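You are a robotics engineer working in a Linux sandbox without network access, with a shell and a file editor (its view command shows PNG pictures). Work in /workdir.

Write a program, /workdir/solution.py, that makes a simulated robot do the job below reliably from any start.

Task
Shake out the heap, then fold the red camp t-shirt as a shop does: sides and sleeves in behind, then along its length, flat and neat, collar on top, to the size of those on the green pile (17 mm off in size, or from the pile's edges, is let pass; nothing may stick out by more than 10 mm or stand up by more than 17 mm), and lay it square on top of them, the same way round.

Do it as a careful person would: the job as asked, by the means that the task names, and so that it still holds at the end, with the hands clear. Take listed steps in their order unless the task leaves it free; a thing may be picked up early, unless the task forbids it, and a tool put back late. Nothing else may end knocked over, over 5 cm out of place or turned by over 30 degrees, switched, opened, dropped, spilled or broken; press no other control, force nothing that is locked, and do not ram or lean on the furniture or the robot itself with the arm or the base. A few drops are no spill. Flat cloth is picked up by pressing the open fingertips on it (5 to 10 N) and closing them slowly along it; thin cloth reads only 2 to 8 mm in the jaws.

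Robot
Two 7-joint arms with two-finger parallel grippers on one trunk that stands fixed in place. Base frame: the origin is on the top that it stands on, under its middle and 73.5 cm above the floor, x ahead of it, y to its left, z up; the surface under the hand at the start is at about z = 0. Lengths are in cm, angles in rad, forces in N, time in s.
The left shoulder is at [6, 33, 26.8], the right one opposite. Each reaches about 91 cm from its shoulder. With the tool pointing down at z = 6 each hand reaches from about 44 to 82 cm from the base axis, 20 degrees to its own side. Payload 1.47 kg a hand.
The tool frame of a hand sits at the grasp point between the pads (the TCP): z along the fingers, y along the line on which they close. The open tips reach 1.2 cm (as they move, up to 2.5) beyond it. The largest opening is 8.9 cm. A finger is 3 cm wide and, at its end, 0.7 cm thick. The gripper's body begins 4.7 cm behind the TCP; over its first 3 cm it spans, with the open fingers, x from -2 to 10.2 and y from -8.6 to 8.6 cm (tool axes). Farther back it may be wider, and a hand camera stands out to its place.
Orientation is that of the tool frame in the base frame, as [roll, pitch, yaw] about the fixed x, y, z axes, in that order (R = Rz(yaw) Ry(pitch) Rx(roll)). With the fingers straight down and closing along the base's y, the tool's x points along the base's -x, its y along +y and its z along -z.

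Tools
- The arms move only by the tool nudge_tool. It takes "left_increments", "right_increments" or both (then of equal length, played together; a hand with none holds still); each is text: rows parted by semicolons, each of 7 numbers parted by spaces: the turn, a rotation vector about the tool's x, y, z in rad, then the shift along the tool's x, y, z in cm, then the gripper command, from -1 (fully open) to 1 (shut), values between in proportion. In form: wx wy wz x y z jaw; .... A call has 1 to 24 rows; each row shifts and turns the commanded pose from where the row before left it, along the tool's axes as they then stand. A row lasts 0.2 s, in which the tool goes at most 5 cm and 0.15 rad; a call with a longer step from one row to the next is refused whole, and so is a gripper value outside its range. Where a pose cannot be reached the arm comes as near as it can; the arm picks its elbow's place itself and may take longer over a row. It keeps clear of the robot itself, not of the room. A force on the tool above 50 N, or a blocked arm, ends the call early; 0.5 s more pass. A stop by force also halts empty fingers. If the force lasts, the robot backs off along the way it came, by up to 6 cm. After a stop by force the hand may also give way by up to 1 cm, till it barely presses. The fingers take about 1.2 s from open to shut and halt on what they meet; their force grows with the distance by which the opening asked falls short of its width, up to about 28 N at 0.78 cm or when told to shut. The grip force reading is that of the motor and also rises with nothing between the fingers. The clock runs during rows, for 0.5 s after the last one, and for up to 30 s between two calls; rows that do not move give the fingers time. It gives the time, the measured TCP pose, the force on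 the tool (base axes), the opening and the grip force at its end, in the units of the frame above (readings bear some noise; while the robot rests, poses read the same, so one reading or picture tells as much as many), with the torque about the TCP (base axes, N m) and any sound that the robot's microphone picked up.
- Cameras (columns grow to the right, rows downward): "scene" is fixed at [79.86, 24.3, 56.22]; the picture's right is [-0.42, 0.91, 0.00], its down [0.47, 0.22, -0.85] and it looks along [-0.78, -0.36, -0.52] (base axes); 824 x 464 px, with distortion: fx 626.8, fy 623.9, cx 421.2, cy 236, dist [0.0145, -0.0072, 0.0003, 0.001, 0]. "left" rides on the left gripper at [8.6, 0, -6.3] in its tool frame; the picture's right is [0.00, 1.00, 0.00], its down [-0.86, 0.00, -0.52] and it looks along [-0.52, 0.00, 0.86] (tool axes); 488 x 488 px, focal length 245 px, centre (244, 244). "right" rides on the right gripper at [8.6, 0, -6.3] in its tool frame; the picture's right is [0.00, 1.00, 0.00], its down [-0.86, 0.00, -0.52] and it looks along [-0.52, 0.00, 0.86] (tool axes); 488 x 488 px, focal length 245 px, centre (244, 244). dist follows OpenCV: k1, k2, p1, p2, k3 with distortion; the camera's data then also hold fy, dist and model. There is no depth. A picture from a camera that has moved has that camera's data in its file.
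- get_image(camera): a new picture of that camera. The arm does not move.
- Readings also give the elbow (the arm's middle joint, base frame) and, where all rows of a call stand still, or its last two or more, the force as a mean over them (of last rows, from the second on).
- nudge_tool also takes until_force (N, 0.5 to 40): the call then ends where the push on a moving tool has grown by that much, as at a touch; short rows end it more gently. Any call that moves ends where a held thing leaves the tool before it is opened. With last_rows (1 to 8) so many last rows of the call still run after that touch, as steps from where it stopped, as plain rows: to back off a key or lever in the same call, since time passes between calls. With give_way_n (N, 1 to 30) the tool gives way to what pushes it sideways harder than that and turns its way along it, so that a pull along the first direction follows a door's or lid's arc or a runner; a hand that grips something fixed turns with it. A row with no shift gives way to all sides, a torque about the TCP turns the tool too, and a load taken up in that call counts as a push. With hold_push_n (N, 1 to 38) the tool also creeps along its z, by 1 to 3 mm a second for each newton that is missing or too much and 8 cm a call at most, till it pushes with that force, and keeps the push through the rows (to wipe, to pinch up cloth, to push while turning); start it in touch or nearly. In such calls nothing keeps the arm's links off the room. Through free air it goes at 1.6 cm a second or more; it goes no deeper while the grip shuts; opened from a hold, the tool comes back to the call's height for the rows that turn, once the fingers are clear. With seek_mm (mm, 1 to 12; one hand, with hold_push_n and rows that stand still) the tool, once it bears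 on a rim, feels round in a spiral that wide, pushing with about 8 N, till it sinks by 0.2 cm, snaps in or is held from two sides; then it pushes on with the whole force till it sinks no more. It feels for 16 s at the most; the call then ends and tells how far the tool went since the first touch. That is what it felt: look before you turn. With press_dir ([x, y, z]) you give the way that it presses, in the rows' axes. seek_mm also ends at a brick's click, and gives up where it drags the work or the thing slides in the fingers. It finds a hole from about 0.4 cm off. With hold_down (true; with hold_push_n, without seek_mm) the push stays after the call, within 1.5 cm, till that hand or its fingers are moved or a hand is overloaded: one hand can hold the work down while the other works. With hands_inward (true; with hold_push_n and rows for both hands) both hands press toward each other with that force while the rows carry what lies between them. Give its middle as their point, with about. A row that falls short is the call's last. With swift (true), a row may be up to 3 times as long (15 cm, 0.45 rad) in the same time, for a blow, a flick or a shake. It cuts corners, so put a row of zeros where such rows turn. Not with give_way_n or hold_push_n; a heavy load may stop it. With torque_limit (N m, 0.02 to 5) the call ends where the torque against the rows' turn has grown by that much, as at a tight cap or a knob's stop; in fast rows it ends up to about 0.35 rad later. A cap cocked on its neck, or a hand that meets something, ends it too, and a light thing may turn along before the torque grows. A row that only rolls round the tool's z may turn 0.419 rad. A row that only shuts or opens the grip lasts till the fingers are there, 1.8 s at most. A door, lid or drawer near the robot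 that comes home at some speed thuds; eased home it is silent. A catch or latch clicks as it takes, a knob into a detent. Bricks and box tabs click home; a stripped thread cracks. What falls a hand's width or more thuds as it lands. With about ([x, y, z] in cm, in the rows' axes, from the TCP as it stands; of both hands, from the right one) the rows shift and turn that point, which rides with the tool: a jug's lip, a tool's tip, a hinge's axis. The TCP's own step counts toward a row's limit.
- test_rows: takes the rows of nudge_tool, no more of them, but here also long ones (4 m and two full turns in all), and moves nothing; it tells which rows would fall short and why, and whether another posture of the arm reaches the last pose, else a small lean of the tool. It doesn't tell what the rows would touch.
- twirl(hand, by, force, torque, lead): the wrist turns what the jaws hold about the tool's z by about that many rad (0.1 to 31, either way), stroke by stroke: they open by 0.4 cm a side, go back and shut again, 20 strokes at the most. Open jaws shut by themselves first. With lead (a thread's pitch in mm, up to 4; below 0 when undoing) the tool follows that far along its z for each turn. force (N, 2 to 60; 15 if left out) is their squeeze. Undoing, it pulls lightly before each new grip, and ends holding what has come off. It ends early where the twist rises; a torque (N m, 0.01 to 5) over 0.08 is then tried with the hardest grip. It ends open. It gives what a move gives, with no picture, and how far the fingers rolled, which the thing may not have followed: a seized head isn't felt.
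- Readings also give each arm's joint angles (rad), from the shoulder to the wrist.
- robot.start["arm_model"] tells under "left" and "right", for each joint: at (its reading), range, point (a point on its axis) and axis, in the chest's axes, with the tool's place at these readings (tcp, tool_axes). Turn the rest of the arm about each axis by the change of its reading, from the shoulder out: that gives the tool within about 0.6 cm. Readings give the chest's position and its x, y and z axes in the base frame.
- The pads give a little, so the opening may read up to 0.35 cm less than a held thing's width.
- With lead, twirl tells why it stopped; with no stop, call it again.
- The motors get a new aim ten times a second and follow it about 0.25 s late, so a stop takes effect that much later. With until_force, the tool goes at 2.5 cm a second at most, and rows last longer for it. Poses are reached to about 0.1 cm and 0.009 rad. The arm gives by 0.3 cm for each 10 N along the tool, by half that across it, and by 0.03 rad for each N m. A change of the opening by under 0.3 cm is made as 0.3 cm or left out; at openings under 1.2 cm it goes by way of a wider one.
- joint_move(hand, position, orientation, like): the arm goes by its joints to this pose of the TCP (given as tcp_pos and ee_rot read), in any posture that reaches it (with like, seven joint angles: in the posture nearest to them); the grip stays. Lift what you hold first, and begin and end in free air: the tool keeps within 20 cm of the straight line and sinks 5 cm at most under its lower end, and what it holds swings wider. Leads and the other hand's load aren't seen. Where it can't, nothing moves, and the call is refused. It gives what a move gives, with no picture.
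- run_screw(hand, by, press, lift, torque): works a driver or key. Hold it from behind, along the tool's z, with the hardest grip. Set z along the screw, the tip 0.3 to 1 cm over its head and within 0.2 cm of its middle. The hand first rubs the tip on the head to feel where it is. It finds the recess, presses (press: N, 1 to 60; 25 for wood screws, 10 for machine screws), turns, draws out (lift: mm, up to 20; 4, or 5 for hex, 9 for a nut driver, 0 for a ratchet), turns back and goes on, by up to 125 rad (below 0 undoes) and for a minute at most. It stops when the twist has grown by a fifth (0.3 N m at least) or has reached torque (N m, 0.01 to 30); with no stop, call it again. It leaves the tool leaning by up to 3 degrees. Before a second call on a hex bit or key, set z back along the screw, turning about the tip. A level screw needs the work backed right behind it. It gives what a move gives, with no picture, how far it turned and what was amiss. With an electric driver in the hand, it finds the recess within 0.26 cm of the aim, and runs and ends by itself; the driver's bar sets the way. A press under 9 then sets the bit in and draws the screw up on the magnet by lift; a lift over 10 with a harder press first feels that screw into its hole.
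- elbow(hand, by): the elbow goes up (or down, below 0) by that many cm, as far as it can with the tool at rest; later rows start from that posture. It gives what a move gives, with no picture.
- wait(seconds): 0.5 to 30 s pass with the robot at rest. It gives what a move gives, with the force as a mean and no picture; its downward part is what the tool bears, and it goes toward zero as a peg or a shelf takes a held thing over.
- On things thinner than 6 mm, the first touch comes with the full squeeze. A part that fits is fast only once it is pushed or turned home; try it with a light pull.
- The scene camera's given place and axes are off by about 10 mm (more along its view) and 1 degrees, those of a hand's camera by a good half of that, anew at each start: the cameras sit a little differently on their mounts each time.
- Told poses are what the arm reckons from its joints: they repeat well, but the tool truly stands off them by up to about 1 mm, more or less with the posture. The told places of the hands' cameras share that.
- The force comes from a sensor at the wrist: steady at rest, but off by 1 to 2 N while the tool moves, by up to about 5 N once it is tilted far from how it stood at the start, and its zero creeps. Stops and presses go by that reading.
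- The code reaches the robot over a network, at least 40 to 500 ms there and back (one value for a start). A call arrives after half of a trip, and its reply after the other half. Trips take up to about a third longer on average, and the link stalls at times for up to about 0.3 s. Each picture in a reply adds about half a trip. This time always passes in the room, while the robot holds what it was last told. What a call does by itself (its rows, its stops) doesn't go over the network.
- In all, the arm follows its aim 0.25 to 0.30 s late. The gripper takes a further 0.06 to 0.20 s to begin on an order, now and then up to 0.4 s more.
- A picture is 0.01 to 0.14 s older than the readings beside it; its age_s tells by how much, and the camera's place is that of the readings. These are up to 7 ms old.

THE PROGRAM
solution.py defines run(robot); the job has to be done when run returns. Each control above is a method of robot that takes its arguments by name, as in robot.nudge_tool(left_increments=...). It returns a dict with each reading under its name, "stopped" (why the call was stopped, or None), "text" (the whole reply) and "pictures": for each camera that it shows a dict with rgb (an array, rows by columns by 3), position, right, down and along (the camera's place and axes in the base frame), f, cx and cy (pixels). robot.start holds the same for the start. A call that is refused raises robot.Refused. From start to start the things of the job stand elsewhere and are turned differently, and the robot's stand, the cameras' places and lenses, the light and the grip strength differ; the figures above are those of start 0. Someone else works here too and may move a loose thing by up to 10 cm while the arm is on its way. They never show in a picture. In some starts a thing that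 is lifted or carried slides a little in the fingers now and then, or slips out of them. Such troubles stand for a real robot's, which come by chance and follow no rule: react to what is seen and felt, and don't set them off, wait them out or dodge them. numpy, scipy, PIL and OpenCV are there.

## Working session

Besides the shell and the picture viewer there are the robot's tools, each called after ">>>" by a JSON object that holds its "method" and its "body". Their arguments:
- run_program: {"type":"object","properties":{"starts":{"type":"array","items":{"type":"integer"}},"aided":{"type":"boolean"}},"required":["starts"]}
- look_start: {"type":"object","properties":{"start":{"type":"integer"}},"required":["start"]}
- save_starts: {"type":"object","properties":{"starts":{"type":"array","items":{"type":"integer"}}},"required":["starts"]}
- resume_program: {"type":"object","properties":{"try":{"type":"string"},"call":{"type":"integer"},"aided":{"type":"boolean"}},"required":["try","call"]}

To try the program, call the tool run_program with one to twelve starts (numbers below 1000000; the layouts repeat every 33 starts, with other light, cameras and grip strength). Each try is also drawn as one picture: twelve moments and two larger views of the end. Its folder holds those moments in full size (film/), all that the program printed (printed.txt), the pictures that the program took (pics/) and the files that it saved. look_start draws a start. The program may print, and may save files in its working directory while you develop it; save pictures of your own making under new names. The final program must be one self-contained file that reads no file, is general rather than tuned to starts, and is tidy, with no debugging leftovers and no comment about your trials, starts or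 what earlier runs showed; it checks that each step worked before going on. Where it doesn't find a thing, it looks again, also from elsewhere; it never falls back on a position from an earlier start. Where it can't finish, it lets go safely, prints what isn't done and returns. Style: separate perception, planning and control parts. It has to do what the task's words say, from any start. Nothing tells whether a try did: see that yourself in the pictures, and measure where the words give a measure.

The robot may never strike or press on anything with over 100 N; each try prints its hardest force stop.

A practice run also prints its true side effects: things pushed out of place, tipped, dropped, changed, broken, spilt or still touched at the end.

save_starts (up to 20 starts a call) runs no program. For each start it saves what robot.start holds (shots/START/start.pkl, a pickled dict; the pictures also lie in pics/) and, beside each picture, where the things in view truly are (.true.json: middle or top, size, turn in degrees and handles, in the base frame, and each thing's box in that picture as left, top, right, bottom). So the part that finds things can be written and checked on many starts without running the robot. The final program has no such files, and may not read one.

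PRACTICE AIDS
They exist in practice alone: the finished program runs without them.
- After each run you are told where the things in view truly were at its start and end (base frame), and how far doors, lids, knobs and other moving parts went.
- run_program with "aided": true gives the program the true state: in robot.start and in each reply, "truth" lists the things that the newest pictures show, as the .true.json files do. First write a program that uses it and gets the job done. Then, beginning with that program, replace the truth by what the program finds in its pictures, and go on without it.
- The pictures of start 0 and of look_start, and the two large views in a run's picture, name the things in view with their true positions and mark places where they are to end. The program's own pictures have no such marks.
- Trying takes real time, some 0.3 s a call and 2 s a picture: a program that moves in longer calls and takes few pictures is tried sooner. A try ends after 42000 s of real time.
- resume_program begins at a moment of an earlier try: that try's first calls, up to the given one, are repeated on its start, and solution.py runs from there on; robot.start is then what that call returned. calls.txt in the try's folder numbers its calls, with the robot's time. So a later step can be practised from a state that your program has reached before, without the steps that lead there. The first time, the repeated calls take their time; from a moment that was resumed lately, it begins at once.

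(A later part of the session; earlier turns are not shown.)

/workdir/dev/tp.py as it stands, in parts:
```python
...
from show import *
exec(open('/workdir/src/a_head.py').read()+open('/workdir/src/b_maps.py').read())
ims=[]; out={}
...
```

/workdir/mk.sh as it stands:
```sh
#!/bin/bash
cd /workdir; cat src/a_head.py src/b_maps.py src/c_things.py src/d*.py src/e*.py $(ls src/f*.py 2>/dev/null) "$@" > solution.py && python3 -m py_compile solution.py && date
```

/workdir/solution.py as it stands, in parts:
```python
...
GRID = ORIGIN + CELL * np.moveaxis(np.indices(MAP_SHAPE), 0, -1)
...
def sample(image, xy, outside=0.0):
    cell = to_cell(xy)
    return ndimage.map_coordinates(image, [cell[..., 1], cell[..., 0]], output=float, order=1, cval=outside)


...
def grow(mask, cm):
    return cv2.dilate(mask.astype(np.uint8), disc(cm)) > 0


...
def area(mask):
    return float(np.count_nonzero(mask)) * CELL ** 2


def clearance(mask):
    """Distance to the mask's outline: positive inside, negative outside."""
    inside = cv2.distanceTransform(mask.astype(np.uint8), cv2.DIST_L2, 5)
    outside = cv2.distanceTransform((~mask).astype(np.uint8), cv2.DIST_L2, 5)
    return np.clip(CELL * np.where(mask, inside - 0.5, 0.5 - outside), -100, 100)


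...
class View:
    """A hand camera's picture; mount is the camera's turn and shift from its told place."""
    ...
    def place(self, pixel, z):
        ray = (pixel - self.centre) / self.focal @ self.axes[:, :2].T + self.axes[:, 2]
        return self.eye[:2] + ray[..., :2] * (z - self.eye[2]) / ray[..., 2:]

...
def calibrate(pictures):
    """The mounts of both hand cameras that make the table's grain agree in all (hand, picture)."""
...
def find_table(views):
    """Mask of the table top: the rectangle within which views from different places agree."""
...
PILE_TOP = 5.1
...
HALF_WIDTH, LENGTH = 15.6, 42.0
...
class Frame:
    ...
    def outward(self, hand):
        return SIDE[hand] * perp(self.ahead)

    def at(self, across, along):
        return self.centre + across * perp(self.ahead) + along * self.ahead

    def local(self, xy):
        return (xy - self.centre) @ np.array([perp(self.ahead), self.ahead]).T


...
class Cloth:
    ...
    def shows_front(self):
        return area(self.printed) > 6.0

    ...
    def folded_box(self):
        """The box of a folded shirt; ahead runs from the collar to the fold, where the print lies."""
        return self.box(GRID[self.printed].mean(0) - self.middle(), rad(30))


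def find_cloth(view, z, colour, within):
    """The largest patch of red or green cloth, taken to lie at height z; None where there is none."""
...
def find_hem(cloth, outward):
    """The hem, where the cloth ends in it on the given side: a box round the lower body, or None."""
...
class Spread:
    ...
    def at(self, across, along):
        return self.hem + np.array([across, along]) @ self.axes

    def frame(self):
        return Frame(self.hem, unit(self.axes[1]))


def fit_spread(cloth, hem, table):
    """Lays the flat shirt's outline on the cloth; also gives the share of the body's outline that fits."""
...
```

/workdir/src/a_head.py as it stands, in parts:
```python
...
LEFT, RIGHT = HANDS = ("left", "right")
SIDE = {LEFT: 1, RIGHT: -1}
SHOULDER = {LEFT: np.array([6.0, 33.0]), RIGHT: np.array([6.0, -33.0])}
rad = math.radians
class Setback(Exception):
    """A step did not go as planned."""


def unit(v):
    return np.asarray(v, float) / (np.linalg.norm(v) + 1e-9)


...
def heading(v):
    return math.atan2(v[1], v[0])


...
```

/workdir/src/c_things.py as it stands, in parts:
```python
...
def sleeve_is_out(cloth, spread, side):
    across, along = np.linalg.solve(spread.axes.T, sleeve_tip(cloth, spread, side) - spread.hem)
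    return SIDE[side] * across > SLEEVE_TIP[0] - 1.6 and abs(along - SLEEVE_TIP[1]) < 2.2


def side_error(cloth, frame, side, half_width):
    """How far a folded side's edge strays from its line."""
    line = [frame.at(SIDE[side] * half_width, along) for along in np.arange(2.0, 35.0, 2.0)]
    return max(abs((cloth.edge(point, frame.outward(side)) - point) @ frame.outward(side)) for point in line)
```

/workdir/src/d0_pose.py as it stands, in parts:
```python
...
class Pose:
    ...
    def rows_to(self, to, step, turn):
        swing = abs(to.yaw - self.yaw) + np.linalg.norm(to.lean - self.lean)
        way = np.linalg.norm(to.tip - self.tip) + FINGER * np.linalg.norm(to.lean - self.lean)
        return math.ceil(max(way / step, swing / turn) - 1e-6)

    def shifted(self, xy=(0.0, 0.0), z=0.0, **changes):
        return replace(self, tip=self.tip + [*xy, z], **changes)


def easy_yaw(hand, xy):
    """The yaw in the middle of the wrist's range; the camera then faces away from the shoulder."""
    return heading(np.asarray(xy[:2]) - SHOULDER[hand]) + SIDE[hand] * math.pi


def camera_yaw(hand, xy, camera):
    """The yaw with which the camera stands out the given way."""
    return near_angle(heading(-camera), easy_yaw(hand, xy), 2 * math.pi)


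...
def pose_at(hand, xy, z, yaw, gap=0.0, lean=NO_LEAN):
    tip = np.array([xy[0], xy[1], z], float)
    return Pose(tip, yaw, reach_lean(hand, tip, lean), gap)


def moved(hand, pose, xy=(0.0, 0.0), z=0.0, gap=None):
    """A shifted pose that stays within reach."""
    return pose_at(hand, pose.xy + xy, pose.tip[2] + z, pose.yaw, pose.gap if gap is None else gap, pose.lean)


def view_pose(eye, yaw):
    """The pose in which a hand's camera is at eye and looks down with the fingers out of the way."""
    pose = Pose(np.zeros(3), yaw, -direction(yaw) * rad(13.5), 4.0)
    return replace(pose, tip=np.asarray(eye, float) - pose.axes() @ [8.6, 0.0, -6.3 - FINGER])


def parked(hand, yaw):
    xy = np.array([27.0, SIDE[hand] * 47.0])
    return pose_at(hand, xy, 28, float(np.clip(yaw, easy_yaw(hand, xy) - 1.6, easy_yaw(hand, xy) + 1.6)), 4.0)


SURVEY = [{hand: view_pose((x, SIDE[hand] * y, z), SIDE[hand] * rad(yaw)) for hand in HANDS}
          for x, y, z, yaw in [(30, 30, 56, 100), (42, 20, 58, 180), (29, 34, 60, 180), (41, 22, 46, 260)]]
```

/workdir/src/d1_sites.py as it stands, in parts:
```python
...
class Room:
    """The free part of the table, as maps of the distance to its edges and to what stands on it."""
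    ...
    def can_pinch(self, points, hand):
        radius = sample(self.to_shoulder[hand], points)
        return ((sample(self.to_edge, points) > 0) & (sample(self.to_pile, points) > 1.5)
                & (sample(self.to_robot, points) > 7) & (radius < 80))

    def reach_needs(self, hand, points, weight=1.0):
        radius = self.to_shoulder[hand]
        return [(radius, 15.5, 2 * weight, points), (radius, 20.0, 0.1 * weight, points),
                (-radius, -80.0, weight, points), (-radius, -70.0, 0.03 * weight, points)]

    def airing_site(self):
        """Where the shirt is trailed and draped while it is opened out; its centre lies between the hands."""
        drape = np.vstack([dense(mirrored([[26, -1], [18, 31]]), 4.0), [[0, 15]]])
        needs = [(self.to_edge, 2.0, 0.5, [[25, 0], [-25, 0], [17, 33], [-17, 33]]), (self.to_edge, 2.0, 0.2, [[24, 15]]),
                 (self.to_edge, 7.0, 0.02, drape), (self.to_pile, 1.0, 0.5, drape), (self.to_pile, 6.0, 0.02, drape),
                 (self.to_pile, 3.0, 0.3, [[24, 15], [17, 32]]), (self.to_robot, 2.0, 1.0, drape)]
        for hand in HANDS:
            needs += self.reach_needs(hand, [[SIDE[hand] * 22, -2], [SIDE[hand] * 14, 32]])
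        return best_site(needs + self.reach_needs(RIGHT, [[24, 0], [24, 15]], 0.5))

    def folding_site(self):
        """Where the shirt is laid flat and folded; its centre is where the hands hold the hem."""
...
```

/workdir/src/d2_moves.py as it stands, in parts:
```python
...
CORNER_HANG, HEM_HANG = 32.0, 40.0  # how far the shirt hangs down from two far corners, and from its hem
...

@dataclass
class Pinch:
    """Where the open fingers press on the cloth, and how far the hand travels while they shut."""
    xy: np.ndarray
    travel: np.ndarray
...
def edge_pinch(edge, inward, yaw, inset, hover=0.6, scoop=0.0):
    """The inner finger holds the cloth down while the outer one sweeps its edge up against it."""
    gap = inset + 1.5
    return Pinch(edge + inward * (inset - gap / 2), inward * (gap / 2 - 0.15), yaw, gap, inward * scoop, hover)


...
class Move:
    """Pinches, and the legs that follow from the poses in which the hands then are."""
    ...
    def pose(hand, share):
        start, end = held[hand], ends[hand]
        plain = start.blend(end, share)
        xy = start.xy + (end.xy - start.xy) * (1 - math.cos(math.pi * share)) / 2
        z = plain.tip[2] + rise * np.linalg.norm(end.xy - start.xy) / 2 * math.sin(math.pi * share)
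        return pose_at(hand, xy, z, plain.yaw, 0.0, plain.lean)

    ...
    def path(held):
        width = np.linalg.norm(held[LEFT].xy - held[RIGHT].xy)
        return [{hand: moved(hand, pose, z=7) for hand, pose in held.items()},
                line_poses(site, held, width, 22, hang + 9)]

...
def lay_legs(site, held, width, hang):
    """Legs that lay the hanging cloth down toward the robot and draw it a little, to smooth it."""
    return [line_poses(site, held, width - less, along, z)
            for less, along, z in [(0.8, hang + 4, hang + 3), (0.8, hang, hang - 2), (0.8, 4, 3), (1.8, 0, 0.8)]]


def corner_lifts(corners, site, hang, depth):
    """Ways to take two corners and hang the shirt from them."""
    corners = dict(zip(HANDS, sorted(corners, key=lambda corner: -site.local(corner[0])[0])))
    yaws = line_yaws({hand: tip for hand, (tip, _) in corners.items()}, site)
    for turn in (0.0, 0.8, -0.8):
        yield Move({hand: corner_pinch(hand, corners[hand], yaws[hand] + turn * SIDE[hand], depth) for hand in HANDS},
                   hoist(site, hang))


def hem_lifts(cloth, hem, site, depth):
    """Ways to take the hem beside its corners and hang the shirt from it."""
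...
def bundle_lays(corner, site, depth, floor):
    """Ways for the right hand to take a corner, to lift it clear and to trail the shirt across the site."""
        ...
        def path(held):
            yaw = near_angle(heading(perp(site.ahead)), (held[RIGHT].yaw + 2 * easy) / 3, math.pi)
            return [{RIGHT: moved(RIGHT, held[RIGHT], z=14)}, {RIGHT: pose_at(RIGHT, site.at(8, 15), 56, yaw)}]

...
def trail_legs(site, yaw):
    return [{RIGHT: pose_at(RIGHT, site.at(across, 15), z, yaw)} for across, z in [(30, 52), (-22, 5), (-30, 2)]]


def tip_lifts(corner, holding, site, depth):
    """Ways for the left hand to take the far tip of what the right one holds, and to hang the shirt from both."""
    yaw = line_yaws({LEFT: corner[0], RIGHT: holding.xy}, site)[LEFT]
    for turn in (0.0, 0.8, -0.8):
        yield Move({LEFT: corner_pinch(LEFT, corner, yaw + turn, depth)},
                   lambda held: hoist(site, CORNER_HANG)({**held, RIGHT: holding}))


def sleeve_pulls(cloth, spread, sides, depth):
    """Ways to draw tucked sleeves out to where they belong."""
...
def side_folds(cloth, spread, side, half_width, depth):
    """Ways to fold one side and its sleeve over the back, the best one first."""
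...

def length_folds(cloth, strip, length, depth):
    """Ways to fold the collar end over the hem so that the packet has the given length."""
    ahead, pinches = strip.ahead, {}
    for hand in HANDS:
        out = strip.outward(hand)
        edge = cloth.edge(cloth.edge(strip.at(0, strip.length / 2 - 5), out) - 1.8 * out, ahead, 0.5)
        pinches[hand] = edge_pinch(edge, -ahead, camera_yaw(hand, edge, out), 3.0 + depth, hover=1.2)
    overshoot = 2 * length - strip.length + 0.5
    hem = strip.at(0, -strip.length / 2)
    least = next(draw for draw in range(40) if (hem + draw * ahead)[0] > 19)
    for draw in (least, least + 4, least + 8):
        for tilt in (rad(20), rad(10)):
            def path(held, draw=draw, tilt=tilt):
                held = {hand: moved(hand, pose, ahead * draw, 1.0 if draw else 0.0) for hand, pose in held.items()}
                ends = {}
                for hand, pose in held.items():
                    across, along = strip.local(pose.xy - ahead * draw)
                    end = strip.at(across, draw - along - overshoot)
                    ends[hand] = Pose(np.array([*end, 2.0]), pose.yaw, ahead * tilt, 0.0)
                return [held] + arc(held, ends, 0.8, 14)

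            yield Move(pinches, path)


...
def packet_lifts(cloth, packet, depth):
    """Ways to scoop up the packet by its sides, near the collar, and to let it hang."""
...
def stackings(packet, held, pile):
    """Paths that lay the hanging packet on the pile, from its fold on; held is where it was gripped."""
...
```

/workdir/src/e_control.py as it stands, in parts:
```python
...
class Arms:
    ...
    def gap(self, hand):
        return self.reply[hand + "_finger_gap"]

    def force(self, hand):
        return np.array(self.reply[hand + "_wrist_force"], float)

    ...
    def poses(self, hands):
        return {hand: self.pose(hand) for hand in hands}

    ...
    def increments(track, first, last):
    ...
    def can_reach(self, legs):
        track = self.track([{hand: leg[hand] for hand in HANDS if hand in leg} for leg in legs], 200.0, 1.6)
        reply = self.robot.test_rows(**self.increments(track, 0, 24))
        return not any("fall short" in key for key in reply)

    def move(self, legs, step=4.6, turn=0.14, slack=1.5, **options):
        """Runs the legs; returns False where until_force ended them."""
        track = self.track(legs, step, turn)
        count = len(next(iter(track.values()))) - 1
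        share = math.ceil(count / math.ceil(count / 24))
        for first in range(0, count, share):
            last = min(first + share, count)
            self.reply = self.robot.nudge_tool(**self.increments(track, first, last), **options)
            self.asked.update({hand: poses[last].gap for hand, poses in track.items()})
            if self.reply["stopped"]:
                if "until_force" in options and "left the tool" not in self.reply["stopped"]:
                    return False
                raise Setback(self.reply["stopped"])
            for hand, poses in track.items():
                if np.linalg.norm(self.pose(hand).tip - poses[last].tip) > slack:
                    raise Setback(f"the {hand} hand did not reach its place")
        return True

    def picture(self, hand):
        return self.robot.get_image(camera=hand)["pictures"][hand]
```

View /workdir/dev/m.png

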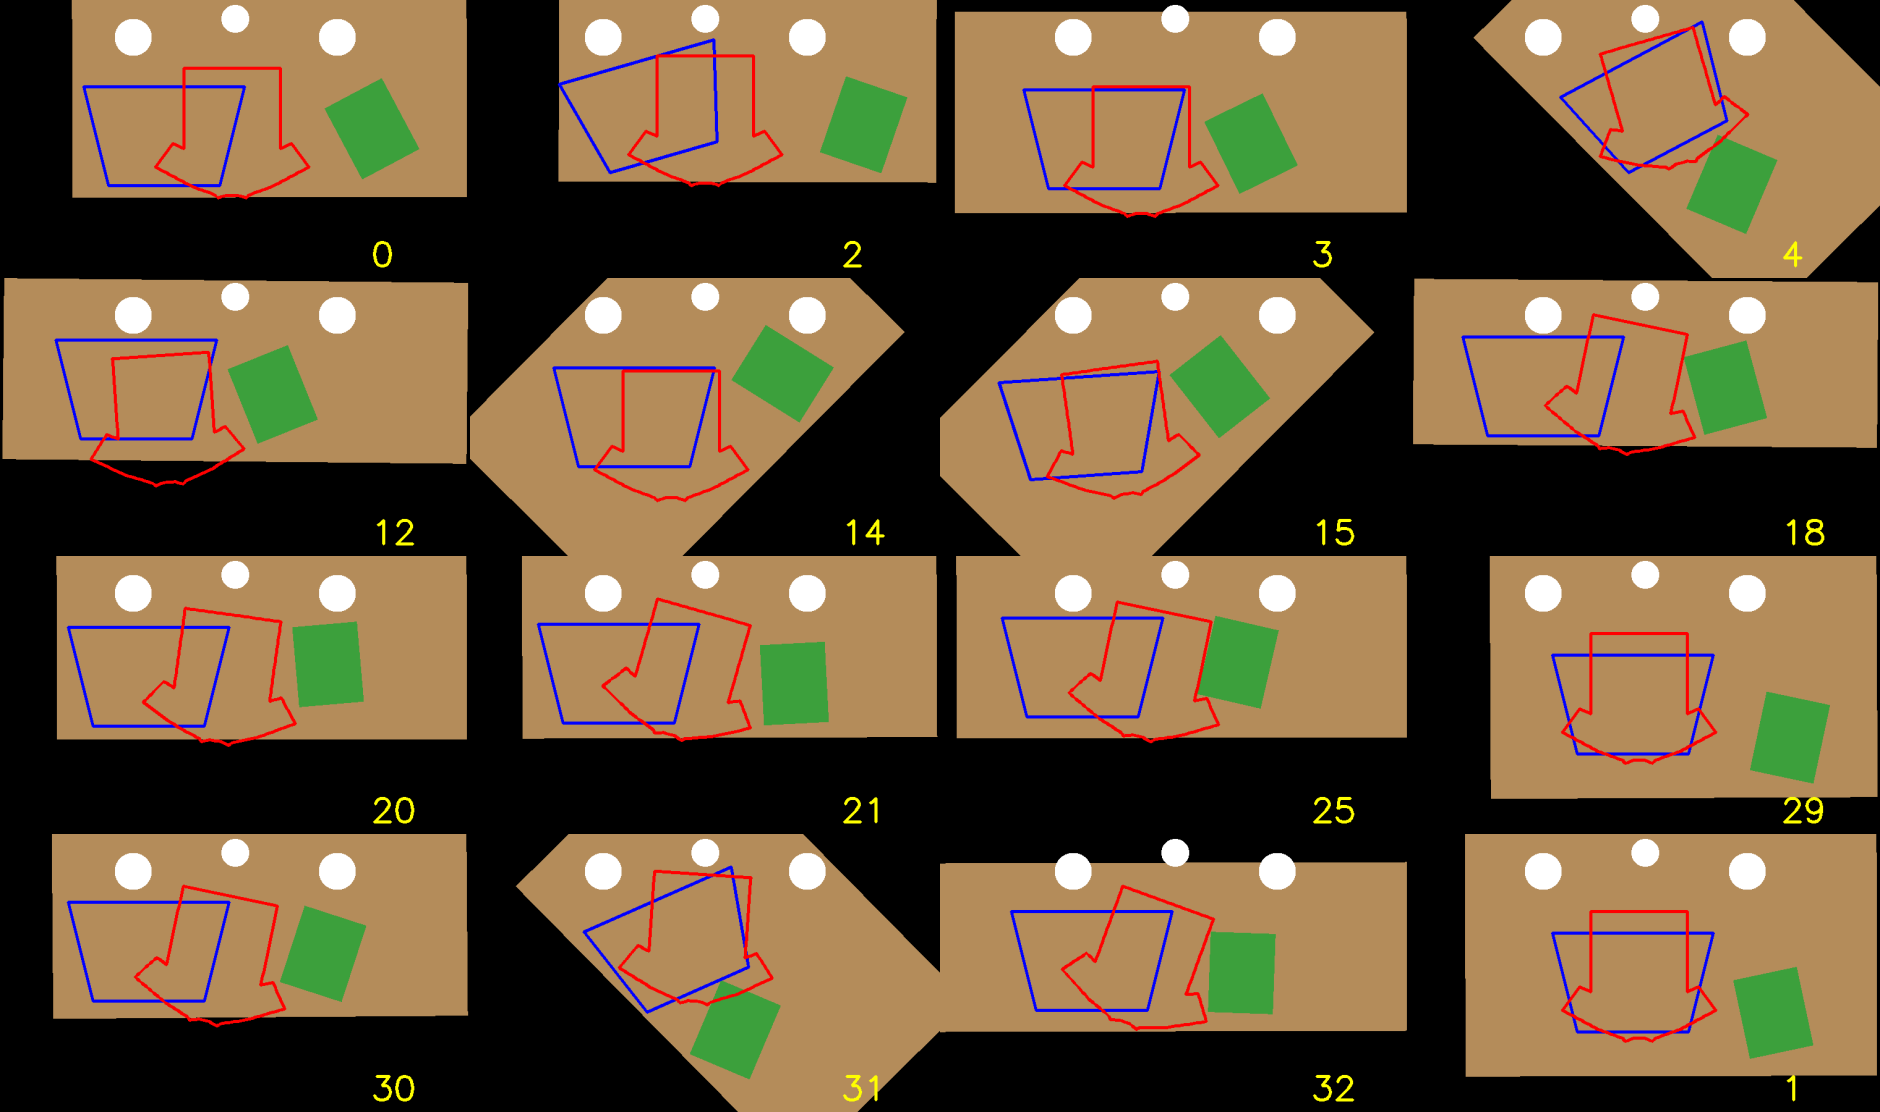

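```bash
cd /workdir && python3 - <<'E'
p='src/a_head.py'; s=open(p).read()
s=s.replace('''    """A step did not go as planned."""
''','''    """A step did not go as planned."""


class Miss(Setback):
    """The fingers shut on nothing."""
''')
open(p,'w').write(s)

p='src/d0_pose.py'; s=open(p).read()
s=s.replace('''SURVEY = [''','''def risen(hand, pose):
    """A pose above the given one that is clear of the cloth, the pile and the arm's own base."""
    away = pose.xy - SHOULDER[hand]
    return pose_at(hand, pose.xy + unit(away) * max(0.0, 21 - np.linalg.norm(away)), 15, pose.yaw, pose.gap)


LOOKOUTS = [(36, -28), (36, 28), (56, 0), (24, 0), (36, -52), (36, 52)]
SURVEY = [''')
open(p,'w').write(s)

p='src/d1_sites.py'; s=open(p).read()
s=s.replace('''    def reach_needs(self''','''    def first_grip(self, cloth, site):
        """The leftmost tip that the right hand can pinch, else the cloth's middle; and the height under it."""
        corner = cloth.corner(lambda points: 0.5 * site.local(points)[:, 0] - 100 * ~self.can_pinch(points, RIGHT))
        if self.can_pinch(corner[0][None], RIGHT)[0]:
            return corner, 0.0
        middle = GRID.reshape(-1, 2)[np.argmax(np.minimum(clearance(cloth.mask), self.to_edge))]
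        return (middle, np.zeros(2)), PILE_TOP * float(sample(self.to_pile, middle[None])[0] < 3)

    def reach_needs(self''')
s=s.replace("(self.to_edge, 2.0, 0.2, [[24, 15]]),","(self.to_edge, 2.0, 0.2, [[24, 15], [-26, 15]]),")
open(p,'w').write(s)

p='src/d2_moves.py'; s=open(p).read()
s=s.replace('''def length_folds(''','''def end_pinches(cloth, strip, end, inset):
    """Pinches at the two corners of the strip's collar end (1) or hem end (-1)."""
    way, pinches = end * strip.ahead, {}
    for hand in HANDS:
        out = strip.outward(hand)
        edge = cloth.edge(cloth.edge(strip.at(0, end * (strip.length / 2 - 5)), out) - 1.8 * out, way, 0.5)
        pinches[hand] = edge_pinch(edge, -way, camera_yaw(hand, edge, out), inset, hover=1.2)
    return pinches


def strip_draws(cloth, strip, way, depth):
    """Ways to draw the strip in by its hem, so that its shoulders come onto the table."""
    hem = strip.at(0, -strip.length / 2)
    for aside in (0.0, 0.5, 1.0):
        shift = -way * strip.ahead - [0, np.clip(hem[1], -way, way) * aside]
        yield Move(end_pinches(cloth, strip, -1, 2.2 + depth),
                   lambda held, shift=shift: [{hand: moved(hand, pose, shift, 0.5) for hand, pose in held.items()}])


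def length_folds(''')
old=s[s.index("    ahead, pinches = strip.ahead, {}\n"):s.index("    overshoot = 2")]
s=s.replace(old,"    ahead, pinches = strip.ahead, end_pinches(cloth, strip, 1, 3.0 + depth)\n")
s=s.replace('''def corner_lifts(''','''def sweep_off(way):
    """How opening fingers leave an edge that they have laid down: how far out and how far up."""
    return [(-0.6, 0.0), (way, 0.0), (way + 1, 3.0)]


def corner_lifts(''')
s=s.replace('''

@dataclass
class Pinch''','''UNHOOK = [(0.7, 0.3), (1.5, 0.8), (4.5, 0.8), (5.0, 5.0)]  # how the fingers come out from under the packet


@dataclass
class Pinch''')
s=s.replace('''def tip_lifts(''','''def put_down_legs(hand, pose, site):
    """Legs that bring whatever one hand still holds back onto the table."""
    yaw = easy_yaw(hand, site.at(0, 15))
    return [{hand: moved(hand, pose, z=max(0.0, 30 - pose.tip[2]))}] + [
        {hand: pose_at(hand, site.at(SIDE[hand] * across, 15), z, yaw)} for across, z in [(-8, 54), (14, 3)]]


def tip_lifts(''')
open(p,'w').write(s)

p='src/e_control.py'; s=open(p).read()
s=s.replace('''            self.reply = self.robot.nudge_tool(**self.increments(track, first, last), **options)
''','''            try:
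                self.reply = self.robot.nudge_tool(**self.increments(track, first, last), **options)
            except self.robot.Refused as refusal:
                raise Setback(str(refusal)) from refusal
''')
s+='''class Hands(Arms):
    """The gestures with cloth: pinching, carrying, shaking, stretching and letting go."""

    def shut(self):
        return [hand for hand in HANDS if self.asked[hand] == 0]

    def empty(self):
        return [hand for hand in self.shut() if self.gap(hand) < 0.12]

    def travel(self, leg):
        """Takes the free hands up and on to the given poses; the others of them wait aside."""
        free = self.poses(hand for hand in HANDS if hand not in self.shut())
        low = {hand: risen(hand, pose) for hand, pose in free.items() if pose.tip[2] < 13}
        if low:
            self.move([low], slack=math.inf)
        leg = {hand: leg.get(hand) or parked(hand, pose.yaw) for hand, pose in free.items()}
        if any(self.pose(hand).rows_to(pose, 1.0, 0.05) > 1 for hand, pose in leg.items()):
            self.move([leg], slack=math.inf)

    def first_reachable(self, options, legs_of):
        for option in options:
            if self.can_reach(legs_of(option)):
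                return option
        raise Setback("the arms do not reach")

    def take(self, moves):
        """Pinches the cloth for the first move that is within reach, and gives that move's path."""
        move = self.first_reachable(moves, Move.preview)
        approach = move.approach()
        approach[0].update({hand: parked(hand, self.pose(hand).yaw) for hand in HANDS
                            if hand not in move.pinches and hand not in self.shut()})
        self.move(approach[:1], slack=math.inf)
        self.move(approach[1:])
        now = self.poses(move.pinches)
        shut = {hand: pose.shifted(move.pinches[hand].travel, gap=0.0) for hand, pose in now.items()}
        self.move([{"rows": 3, **now}, {"rows": 6, **shut}, {"rows": 1}], hold_push_n=6, slack=math.inf)
        held = self.poses(move.pinches)
        if self.empty():
            self.open(held)
            raise Miss("the fingers did not get hold of the cloth")
        return move.path(held)

    def carry(self, legs, **options):
        finished = self.move(legs, **{"slack": 4.0, **options})
        if self.empty():
            raise Setback("the shirt slipped out of the fingers")
        return finished

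    def shake(self, stroke):
        up = self.poses(self.shut())
        down = {hand: moved(hand, pose, z=-stroke) for hand, pose in up.items()}
        self.carry([down, {"rows": 1}, up, {"rows": 1}] * 2, step=14.0, turn=0.4, swift=True)

    def width(self):
        return float(np.linalg.norm(self.pose(LEFT).xy - self.pose(RIGHT).xy))

    def stretch(self, widest):
        """Parts the hands until the cloth between them is just taut, or to the given width."""
        across, slack_forces = unit(self.pose(LEFT).xy - self.pose(RIGHT).xy), self.force(RIGHT) - self.force(LEFT)
        for _ in range(4):
            pull = (self.force(RIGHT) - self.force(LEFT) - slack_forces)[:2] @ across / 2
            spare = (widest - self.width()) / 2
            if pull > 0.8 or spare < 0.2:
                break
            self.carry([{hand: moved(hand, pose, SIDE[hand] * spare * across) for hand, pose in self.poses(HANDS).items()}],
                       step=0.4, until_force=1.8)
        return self.width()

    def open(self, hands):
        """Opens the fingers where they are and lifts them off."""
        now = self.poses(hands)
        self.move([{"rows": 3, **{hand: pose.shifted(z=0.2, gap=3.0) for hand, pose in now.items()}},
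                   {hand: moved(hand, pose, z=3.0, gap=3.0) for hand, pose in now.items()}], step=1.6, slack=math.inf)

    def release(self, ways, steps):
        """Opens the fingers a little and takes them off the cloth, each hand its own way."""
        now = self.poses(ways)
        legs = [{hand: pose.shifted(out * ways[hand], up, gap=2.0) for hand, pose in now.items()} for out, up in steps]
        self.move([{"rows": 3, **legs[0]}] + legs[1:], step=1.6, slack=math.inf)


'''
open(p,'w').write(s)
E
cat > src/f_job.py <<'E'
# ---------------------------------------------------------------- the job

ATTEMPTS = 14
ROUNDING = np.array([0.5, 0.8])  # a folded shirt is this much wider and longer than its top looks


class Job:
    """The steps of the job. Each begins with a look that checks what the step before has left."""

    def __init__(self, robot):
        self.hands = Hands(robot)
        self.mounts = self.table = self.room = self.airing = self.folding = self.spread = None
        self.places = {}
        self.leeway = 1.0

    # looking

    def survey(self):
        pictures = []
        for leg in SURVEY:
            self.hands.travel(leg)
            pictures += [(hand, self.hands.picture(hand)) for hand in HANDS]
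        self.mounts = calibrate(pictures)
        views = [View(hand, picture, self.mounts[hand]) for hand, picture in pictures]
        self.table = find_table(views)
        for colour in ("red", "green"):
            found = filter(None, (find_cloth(view, 4.0, colour, grow(self.table, 3)) for view in views))
            best = max(found, key=lambda cloth: (cloth.whole, area(cloth.mask)), default=None)
            self.places[colour] = best.middle() if best else np.array(LOOKOUTS[0], float)

    def look(self, xy, height, turn):
        hand = LEFT if xy[1] > 14 or RIGHT in self.hands.shut() else RIGHT
        self.hands.travel({hand: view_pose((*xy, height), SIDE[hand] * math.pi + turn)})
        return View(hand, self.hands.picture(hand), self.mounts[hand])

    def seek(self, colour, z, height, turn=0.0):
        """Finds a shirt from straight above, where it was last or else from other places."""
        for xy in [self.places[colour]] + LOOKOUTS:
            cloth = find_cloth(self.look(xy, height, turn), z, colour, grow(self.table, 6))
            for _ in range(2):
                if cloth and not (cloth.whole and np.linalg.norm(cloth.middle() - xy) < height / 7):
                    xy = cloth.middle()
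                    cloth = find_cloth(self.look(xy, height, turn), z, colour, grow(self.table, 6))
            if cloth:
                self.places[colour] = np.asarray(xy, float)
                return cloth
        raise Lost(f"no {colour} cloth is to be seen on the table")

    def shirt(self, site, z, height=58.0):
        return self.seek("red", z, height, heading(site.ahead))

    def locate_pile(self):
        for turn in (0.0, 0.6, -0.6):
            cloth = self.seek("green", PILE_TOP - 0.6, 50.0, turn)
            if cloth.whole and 280 < area(cloth.mask) < 520 and area(cloth.printed) > 25:
                box = cloth.folded_box()
                width, length = ROUNDING + [box.width, box.length]
                self.room = Room(self.table, replace(box, width=width, length=length))
                return
        raise Setback("the top of the green pile is not in full view")

    def flat_shirt(self, sides=HANDS):
        """The shirt as it lies on its front at the folding site, and how much of its outline is in place."""
        cloth = self.shirt(self.folding, 0.5)
        share = 0.0
        hem = self.spread.frame() if self.spread else find_hem(cloth, -self.folding.ahead)
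        if cloth.shows_front():
            raise Setback("the shirt lies on its back")
        if hem:
            self.spread, share = fit_spread(cloth, hem, self.table, sides)
        return cloth, share

    def demand(self, what, error, limit):
        """Asks for neatness; after each refusal the next folding is judged a little more mildly."""
        print(f"{what}: {error:.1f} cm off")
        if error > limit * self.leeway:
            self.leeway += 0.15
            raise Setback(f"{what} is not neat enough")

    # opening out

    def persist(self, step, *arguments):
        """Repeats a step whose pinch has missed, each time deeper into the cloth."""
        for depth in (0.0, 0.5, 1.0):
            try:
                return step(*arguments, depth)
            except Miss:
                continue
        raise Setback("the fingers do not get hold of the cloth")

    def trail(self, depth):
        """Lifts the shirt by one tip, shakes it and trails it over the table. Tells whether that was a true corner."""
        cloth = self.shirt(self.airing, 1.0)
        corner, floor = self.room.first_grip(cloth, self.airing)
        self.hands.carry(self.hands.take(bundle_lays(corner, self.airing, depth, floor)))
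        self.hands.shake(12.0)
        self.hands.carry(trail_legs(self.airing, self.hands.pose(RIGHT).yaw), slack=10.0)
        self.places["red"] = self.airing.at(-4, 15)
        return area(cloth.mask) > 750

    def take_far_tip(self, depth):
        holding = self.hands.pose(RIGHT)
        view = self.look(self.airing.at(10, 15), 50.0, heading(self.airing.ahead))
        cloth = find_cloth(view, 0.6, "red", grow(self.table, 6))
        if not cloth:
            raise Setback("the shirt has not come along")
        corner = cloth.corner(lambda points: np.linalg.norm(points - holding.xy, axis=1))
        self.hands.carry(self.hands.take(tip_lifts(corner, holding, self.airing, depth)))

    def take_sleeves(self, depth):
        """The draped shirt's farthest tip is a sleeve; of its near corners the other sleeve is the farther from it."""
        cloth = self.shirt(self.airing, 0.6)
        far = cloth.corner(lambda points: self.airing.local(points)[:, 1] + 0.3 * np.abs(self.airing.local(points)[:, 0]))
        ends = [cloth.corner(lambda points: points @ (self.airing.outward(hand) - 0.5 * self.airing.ahead)) for hand in HANDS]
        near = max(ends, key=lambda end: np.linalg.norm(end[0] - far[0]))
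        self.hands.carry(self.hands.take(corner_lifts([far, near], self.airing, CORNER_HANG, depth)))

    def take_hem(self, site, outward, depth):
        cloth = self.shirt(site, 0.6)
        hem = find_hem(cloth, outward)
        if not hem:
            raise Setback("the hem does not lie free")
        self.hands.carry(self.hands.take(hem_lifts(cloth, hem, self.folding, depth)))

    def drape(self, site, widest, hang):
        """Stretches and shakes the shirt that hangs from both hands, and lays it down toward the robot."""
        width = self.hands.stretch(widest)
        if width < 0.85 * widest:
            raise Setback("the hands do not hold the shirt by its corners")
        self.hands.shake(7.0)
        self.hands.carry(lay_legs(site, self.hands.poses(HANDS), width, hang), step=3.6, slack=6.0)
        self.hands.release({hand: -site.ahead for hand in HANDS}, sweep_off(2.5))
        self.places["red"], self.spread = site.at(0, hang / 2), None

    def open_out(self):
        """From any state to one in which the hem lies free on the far side."""
        if not self.persist(self.trail):
            self.hands.release({RIGHT: self.airing.outward(RIGHT)}, sweep_off(2.0))
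            self.persist(self.trail)
        self.persist(self.take_far_tip)
        self.drape(self.airing, 47.0, CORNER_HANG)
        cloth = self.shirt(self.airing, 0.6)
        if not find_hem(cloth, self.airing.ahead):
            if cloth.shows_front():
                raise Setback("the shirt would come to lie on its back")
            self.persist(self.take_sleeves)
            self.drape(self.airing, 47.0, CORNER_HANG)

    def lay_flat(self):
        self.persist(self.take_hem, self.airing, self.airing.ahead)
        for again in (True, True, False):
            self.drape(self.folding, 28.8, HEM_HANG)
            share = self.flat_shirt()[1]
            print(f"laid out: {share:.2f} of the outline is in place")
            if share > 0.85:
                return
            if again:
                self.persist(self.take_hem, self.folding, -self.folding.ahead)
        raise Setback("the shirt does not lie flat")

    def pull_sleeves(self, depth):
        for _ in range(4):
            cloth, _ = self.flat_shirt()
            tucked = [side for side in HANDS if not sleeve_is_out(cloth, self.spread, side)]
            if not tucked:
                return
            self.hands.carry(self.hands.take(sleeve_pulls(cloth, self.spread, tucked, depth)), step=1.2)
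            self.hands.release({side: self.spread.frame().outward(side) for side in tucked}, sweep_off(3.0))
        raise Setback("a sleeve stays tucked in")

    # folding

    def fold_side(self, side, depth):
        half = self.room.pile.width / 2
        cloth, _ = self.flat_shirt(HANDS if side == RIGHT else [LEFT])
        if side == LEFT:
            self.demand("the first side", side_error(cloth, self.spread.frame(), RIGHT, half), 1.5)
        self.hands.carry(self.hands.take(side_folds(cloth, self.spread, side, half, depth)), step=3.5)
        self.hands.release({hand: -self.spread.frame().outward(side) for hand in HANDS}, sweep_off(2.2))

    def strip(self):
        cloth = self.shirt(self.folding, 0.8)
        strip = cloth.box(self.spread.frame().ahead, rad(20))
        self.demand("the width", abs(strip.width - self.room.pile.width), 1.8)
        return cloth, strip

    def draw_in(self, depth):
        """Where the shoulders hang over the table's edge, draws the strip back."""
        cloth, strip = self.strip()
        hem = strip.at(0, -strip.length / 2)
        shoulders = np.array([hem + (LENGTH - 2) * strip.ahead + 7.5 * strip.outward(hand) for hand in HANDS])
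        overhang = -sample(self.room.to_edge, shoulders).min()
        if overhang > 1.0:
            self.hands.carry(self.hands.take(strip_draws(cloth, strip, overhang + 1.0, depth)), step=1.5)
            self.hands.release({hand: -strip.ahead for hand in HANDS}, sweep_off(2.0))

    def fold_length(self, depth):
        cloth, strip = self.strip()
        self.hands.carry(self.hands.take(length_folds(cloth, strip, self.room.pile.length, depth)), step=3.5)
        self.places["red"] = (self.hands.pose(LEFT).xy + self.hands.pose(RIGHT).xy) / 2 + 8 * strip.ahead
        self.hands.release({hand: -strip.ahead for hand in HANDS}, sweep_off(4.0))

    def packet(self, z):
        cloth = self.seek("red", z, 40.5 + z)
        if not cloth.shows_front():
            raise Setback("the shirt's front is not on top")
        packet, pile = cloth.folded_box(), self.room.pile
        self.demand("the size", max(abs(packet.width - pile.width), abs(packet.length - pile.length)), 1.6)
        return cloth, packet

    def stack(self, depth):
        self.locate_pile()
        cloth, packet = self.packet(1.5)
        lift = self.hands.take(packet_lifts(cloth, packet, depth))
        held, pile = self.hands.poses(HANDS), self.room.pile
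        self.hands.carry(lift, step=3.5)
        legs = self.hands.first_reachable(stackings(packet, held, pile), list)
        self.places["red"] = pile.centre
        self.hands.carry(legs[:2], step=3.0)
        self.hands.carry(legs[2:], step=2.0)
        self.hands.release({hand: pile.outward(hand) for hand in HANDS}, UNHOOK)

    def inspect(self):
        packet, pile = self.packet(PILE_TOP + 1.5)[1], self.room.pile
        corners = np.array([[1, 1], [1, -1], [-1, 1], [-1, -1]]) / 2
        errors = [pile.local(packet.at(*corner * [packet.width, packet.length])) - corner * [pile.width, pile.length]
                  for corner in corners]
        self.demand("the place on the pile", np.abs(errors).max(), 1.6)

    # the whole

    def attempt(self):
        if not self.room:
            self.locate_pile()
        self.airing, self.folding = self.room.airing_site(), self.room.folding_site()
        self.open_out()
        self.lay_flat()
        self.persist(self.pull_sleeves)
        for side in (RIGHT, LEFT):
            self.persist(self.fold_side, side)
        self.persist(self.draw_in)
        self.persist(self.fold_length)
        self.persist(self.stack)
        self.inspect()

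    def put_down(self):
        """Lays down what the hands still hold and takes them clear."""
        holding = [hand for hand in self.hands.shut() if hand not in self.hands.empty()]
        carrier = next((hand for hand in holding[::-1] if self.hands.pose(hand).tip[2] > 14), None)
        for _ in range(3):
            try:
                others = [hand for hand in self.hands.shut() if hand != carrier]
                if others:
                    self.hands.open(others)
                self.hands.travel({})
                if carrier in self.hands.shut():
                    self.hands.move(put_down_legs(carrier, self.hands.pose(carrier), self.airing), slack=math.inf)
                    self.hands.open([carrier])
                    self.places["red"] = self.airing.at(0, 15)
                return self.hands.travel({})
            except Setback as setback:
                print("While letting go:", setback)


def run(robot):
    job = Job(robot)
    try:
        job.survey()
        for _ in range(ATTEMPTS):
            try:
                job.attempt()
            except Setback as setback:
                print("Starting again:", setback)
                job.put_down()
            else:
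                job.put_down()
                print("The red shirt lies folded on the green pile.")
                return
        print("Not done: the red shirt does not lie neatly folded on the green pile.")
    except (Lost, Setback) as trouble:
        job.put_down()
        print(f"Not done, the shirt is not folded and stacked: {trouble}.")
E
python3 - <<'E'
p='/workdir/src/a_head.py'; s=open(p).read()
s=s.replace('''class Miss(Setback):''','''class Lost(Exception):
    """Something that the job needs cannot be found."""


class Miss(Setback):''')
open(p,'w').write(s)
E
tail -c 300 src/e_control.py; ./mk.sh; python3 -m pyflakes solution.py
```

```text
 a little and takes them off the cloth, each hand its own way."""
        now = self.poses(ways)
        legs = [{hand: pose.shifted(out * ways[hand], up, gap=2.0) for hand, pose in now.items()} for out, up in steps]
        self.move([{"rows": 3, **legs[0]}] + legs[1:], step=1.6, slack=math.inf)
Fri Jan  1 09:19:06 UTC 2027
python3.13: No module named pyflakes
```

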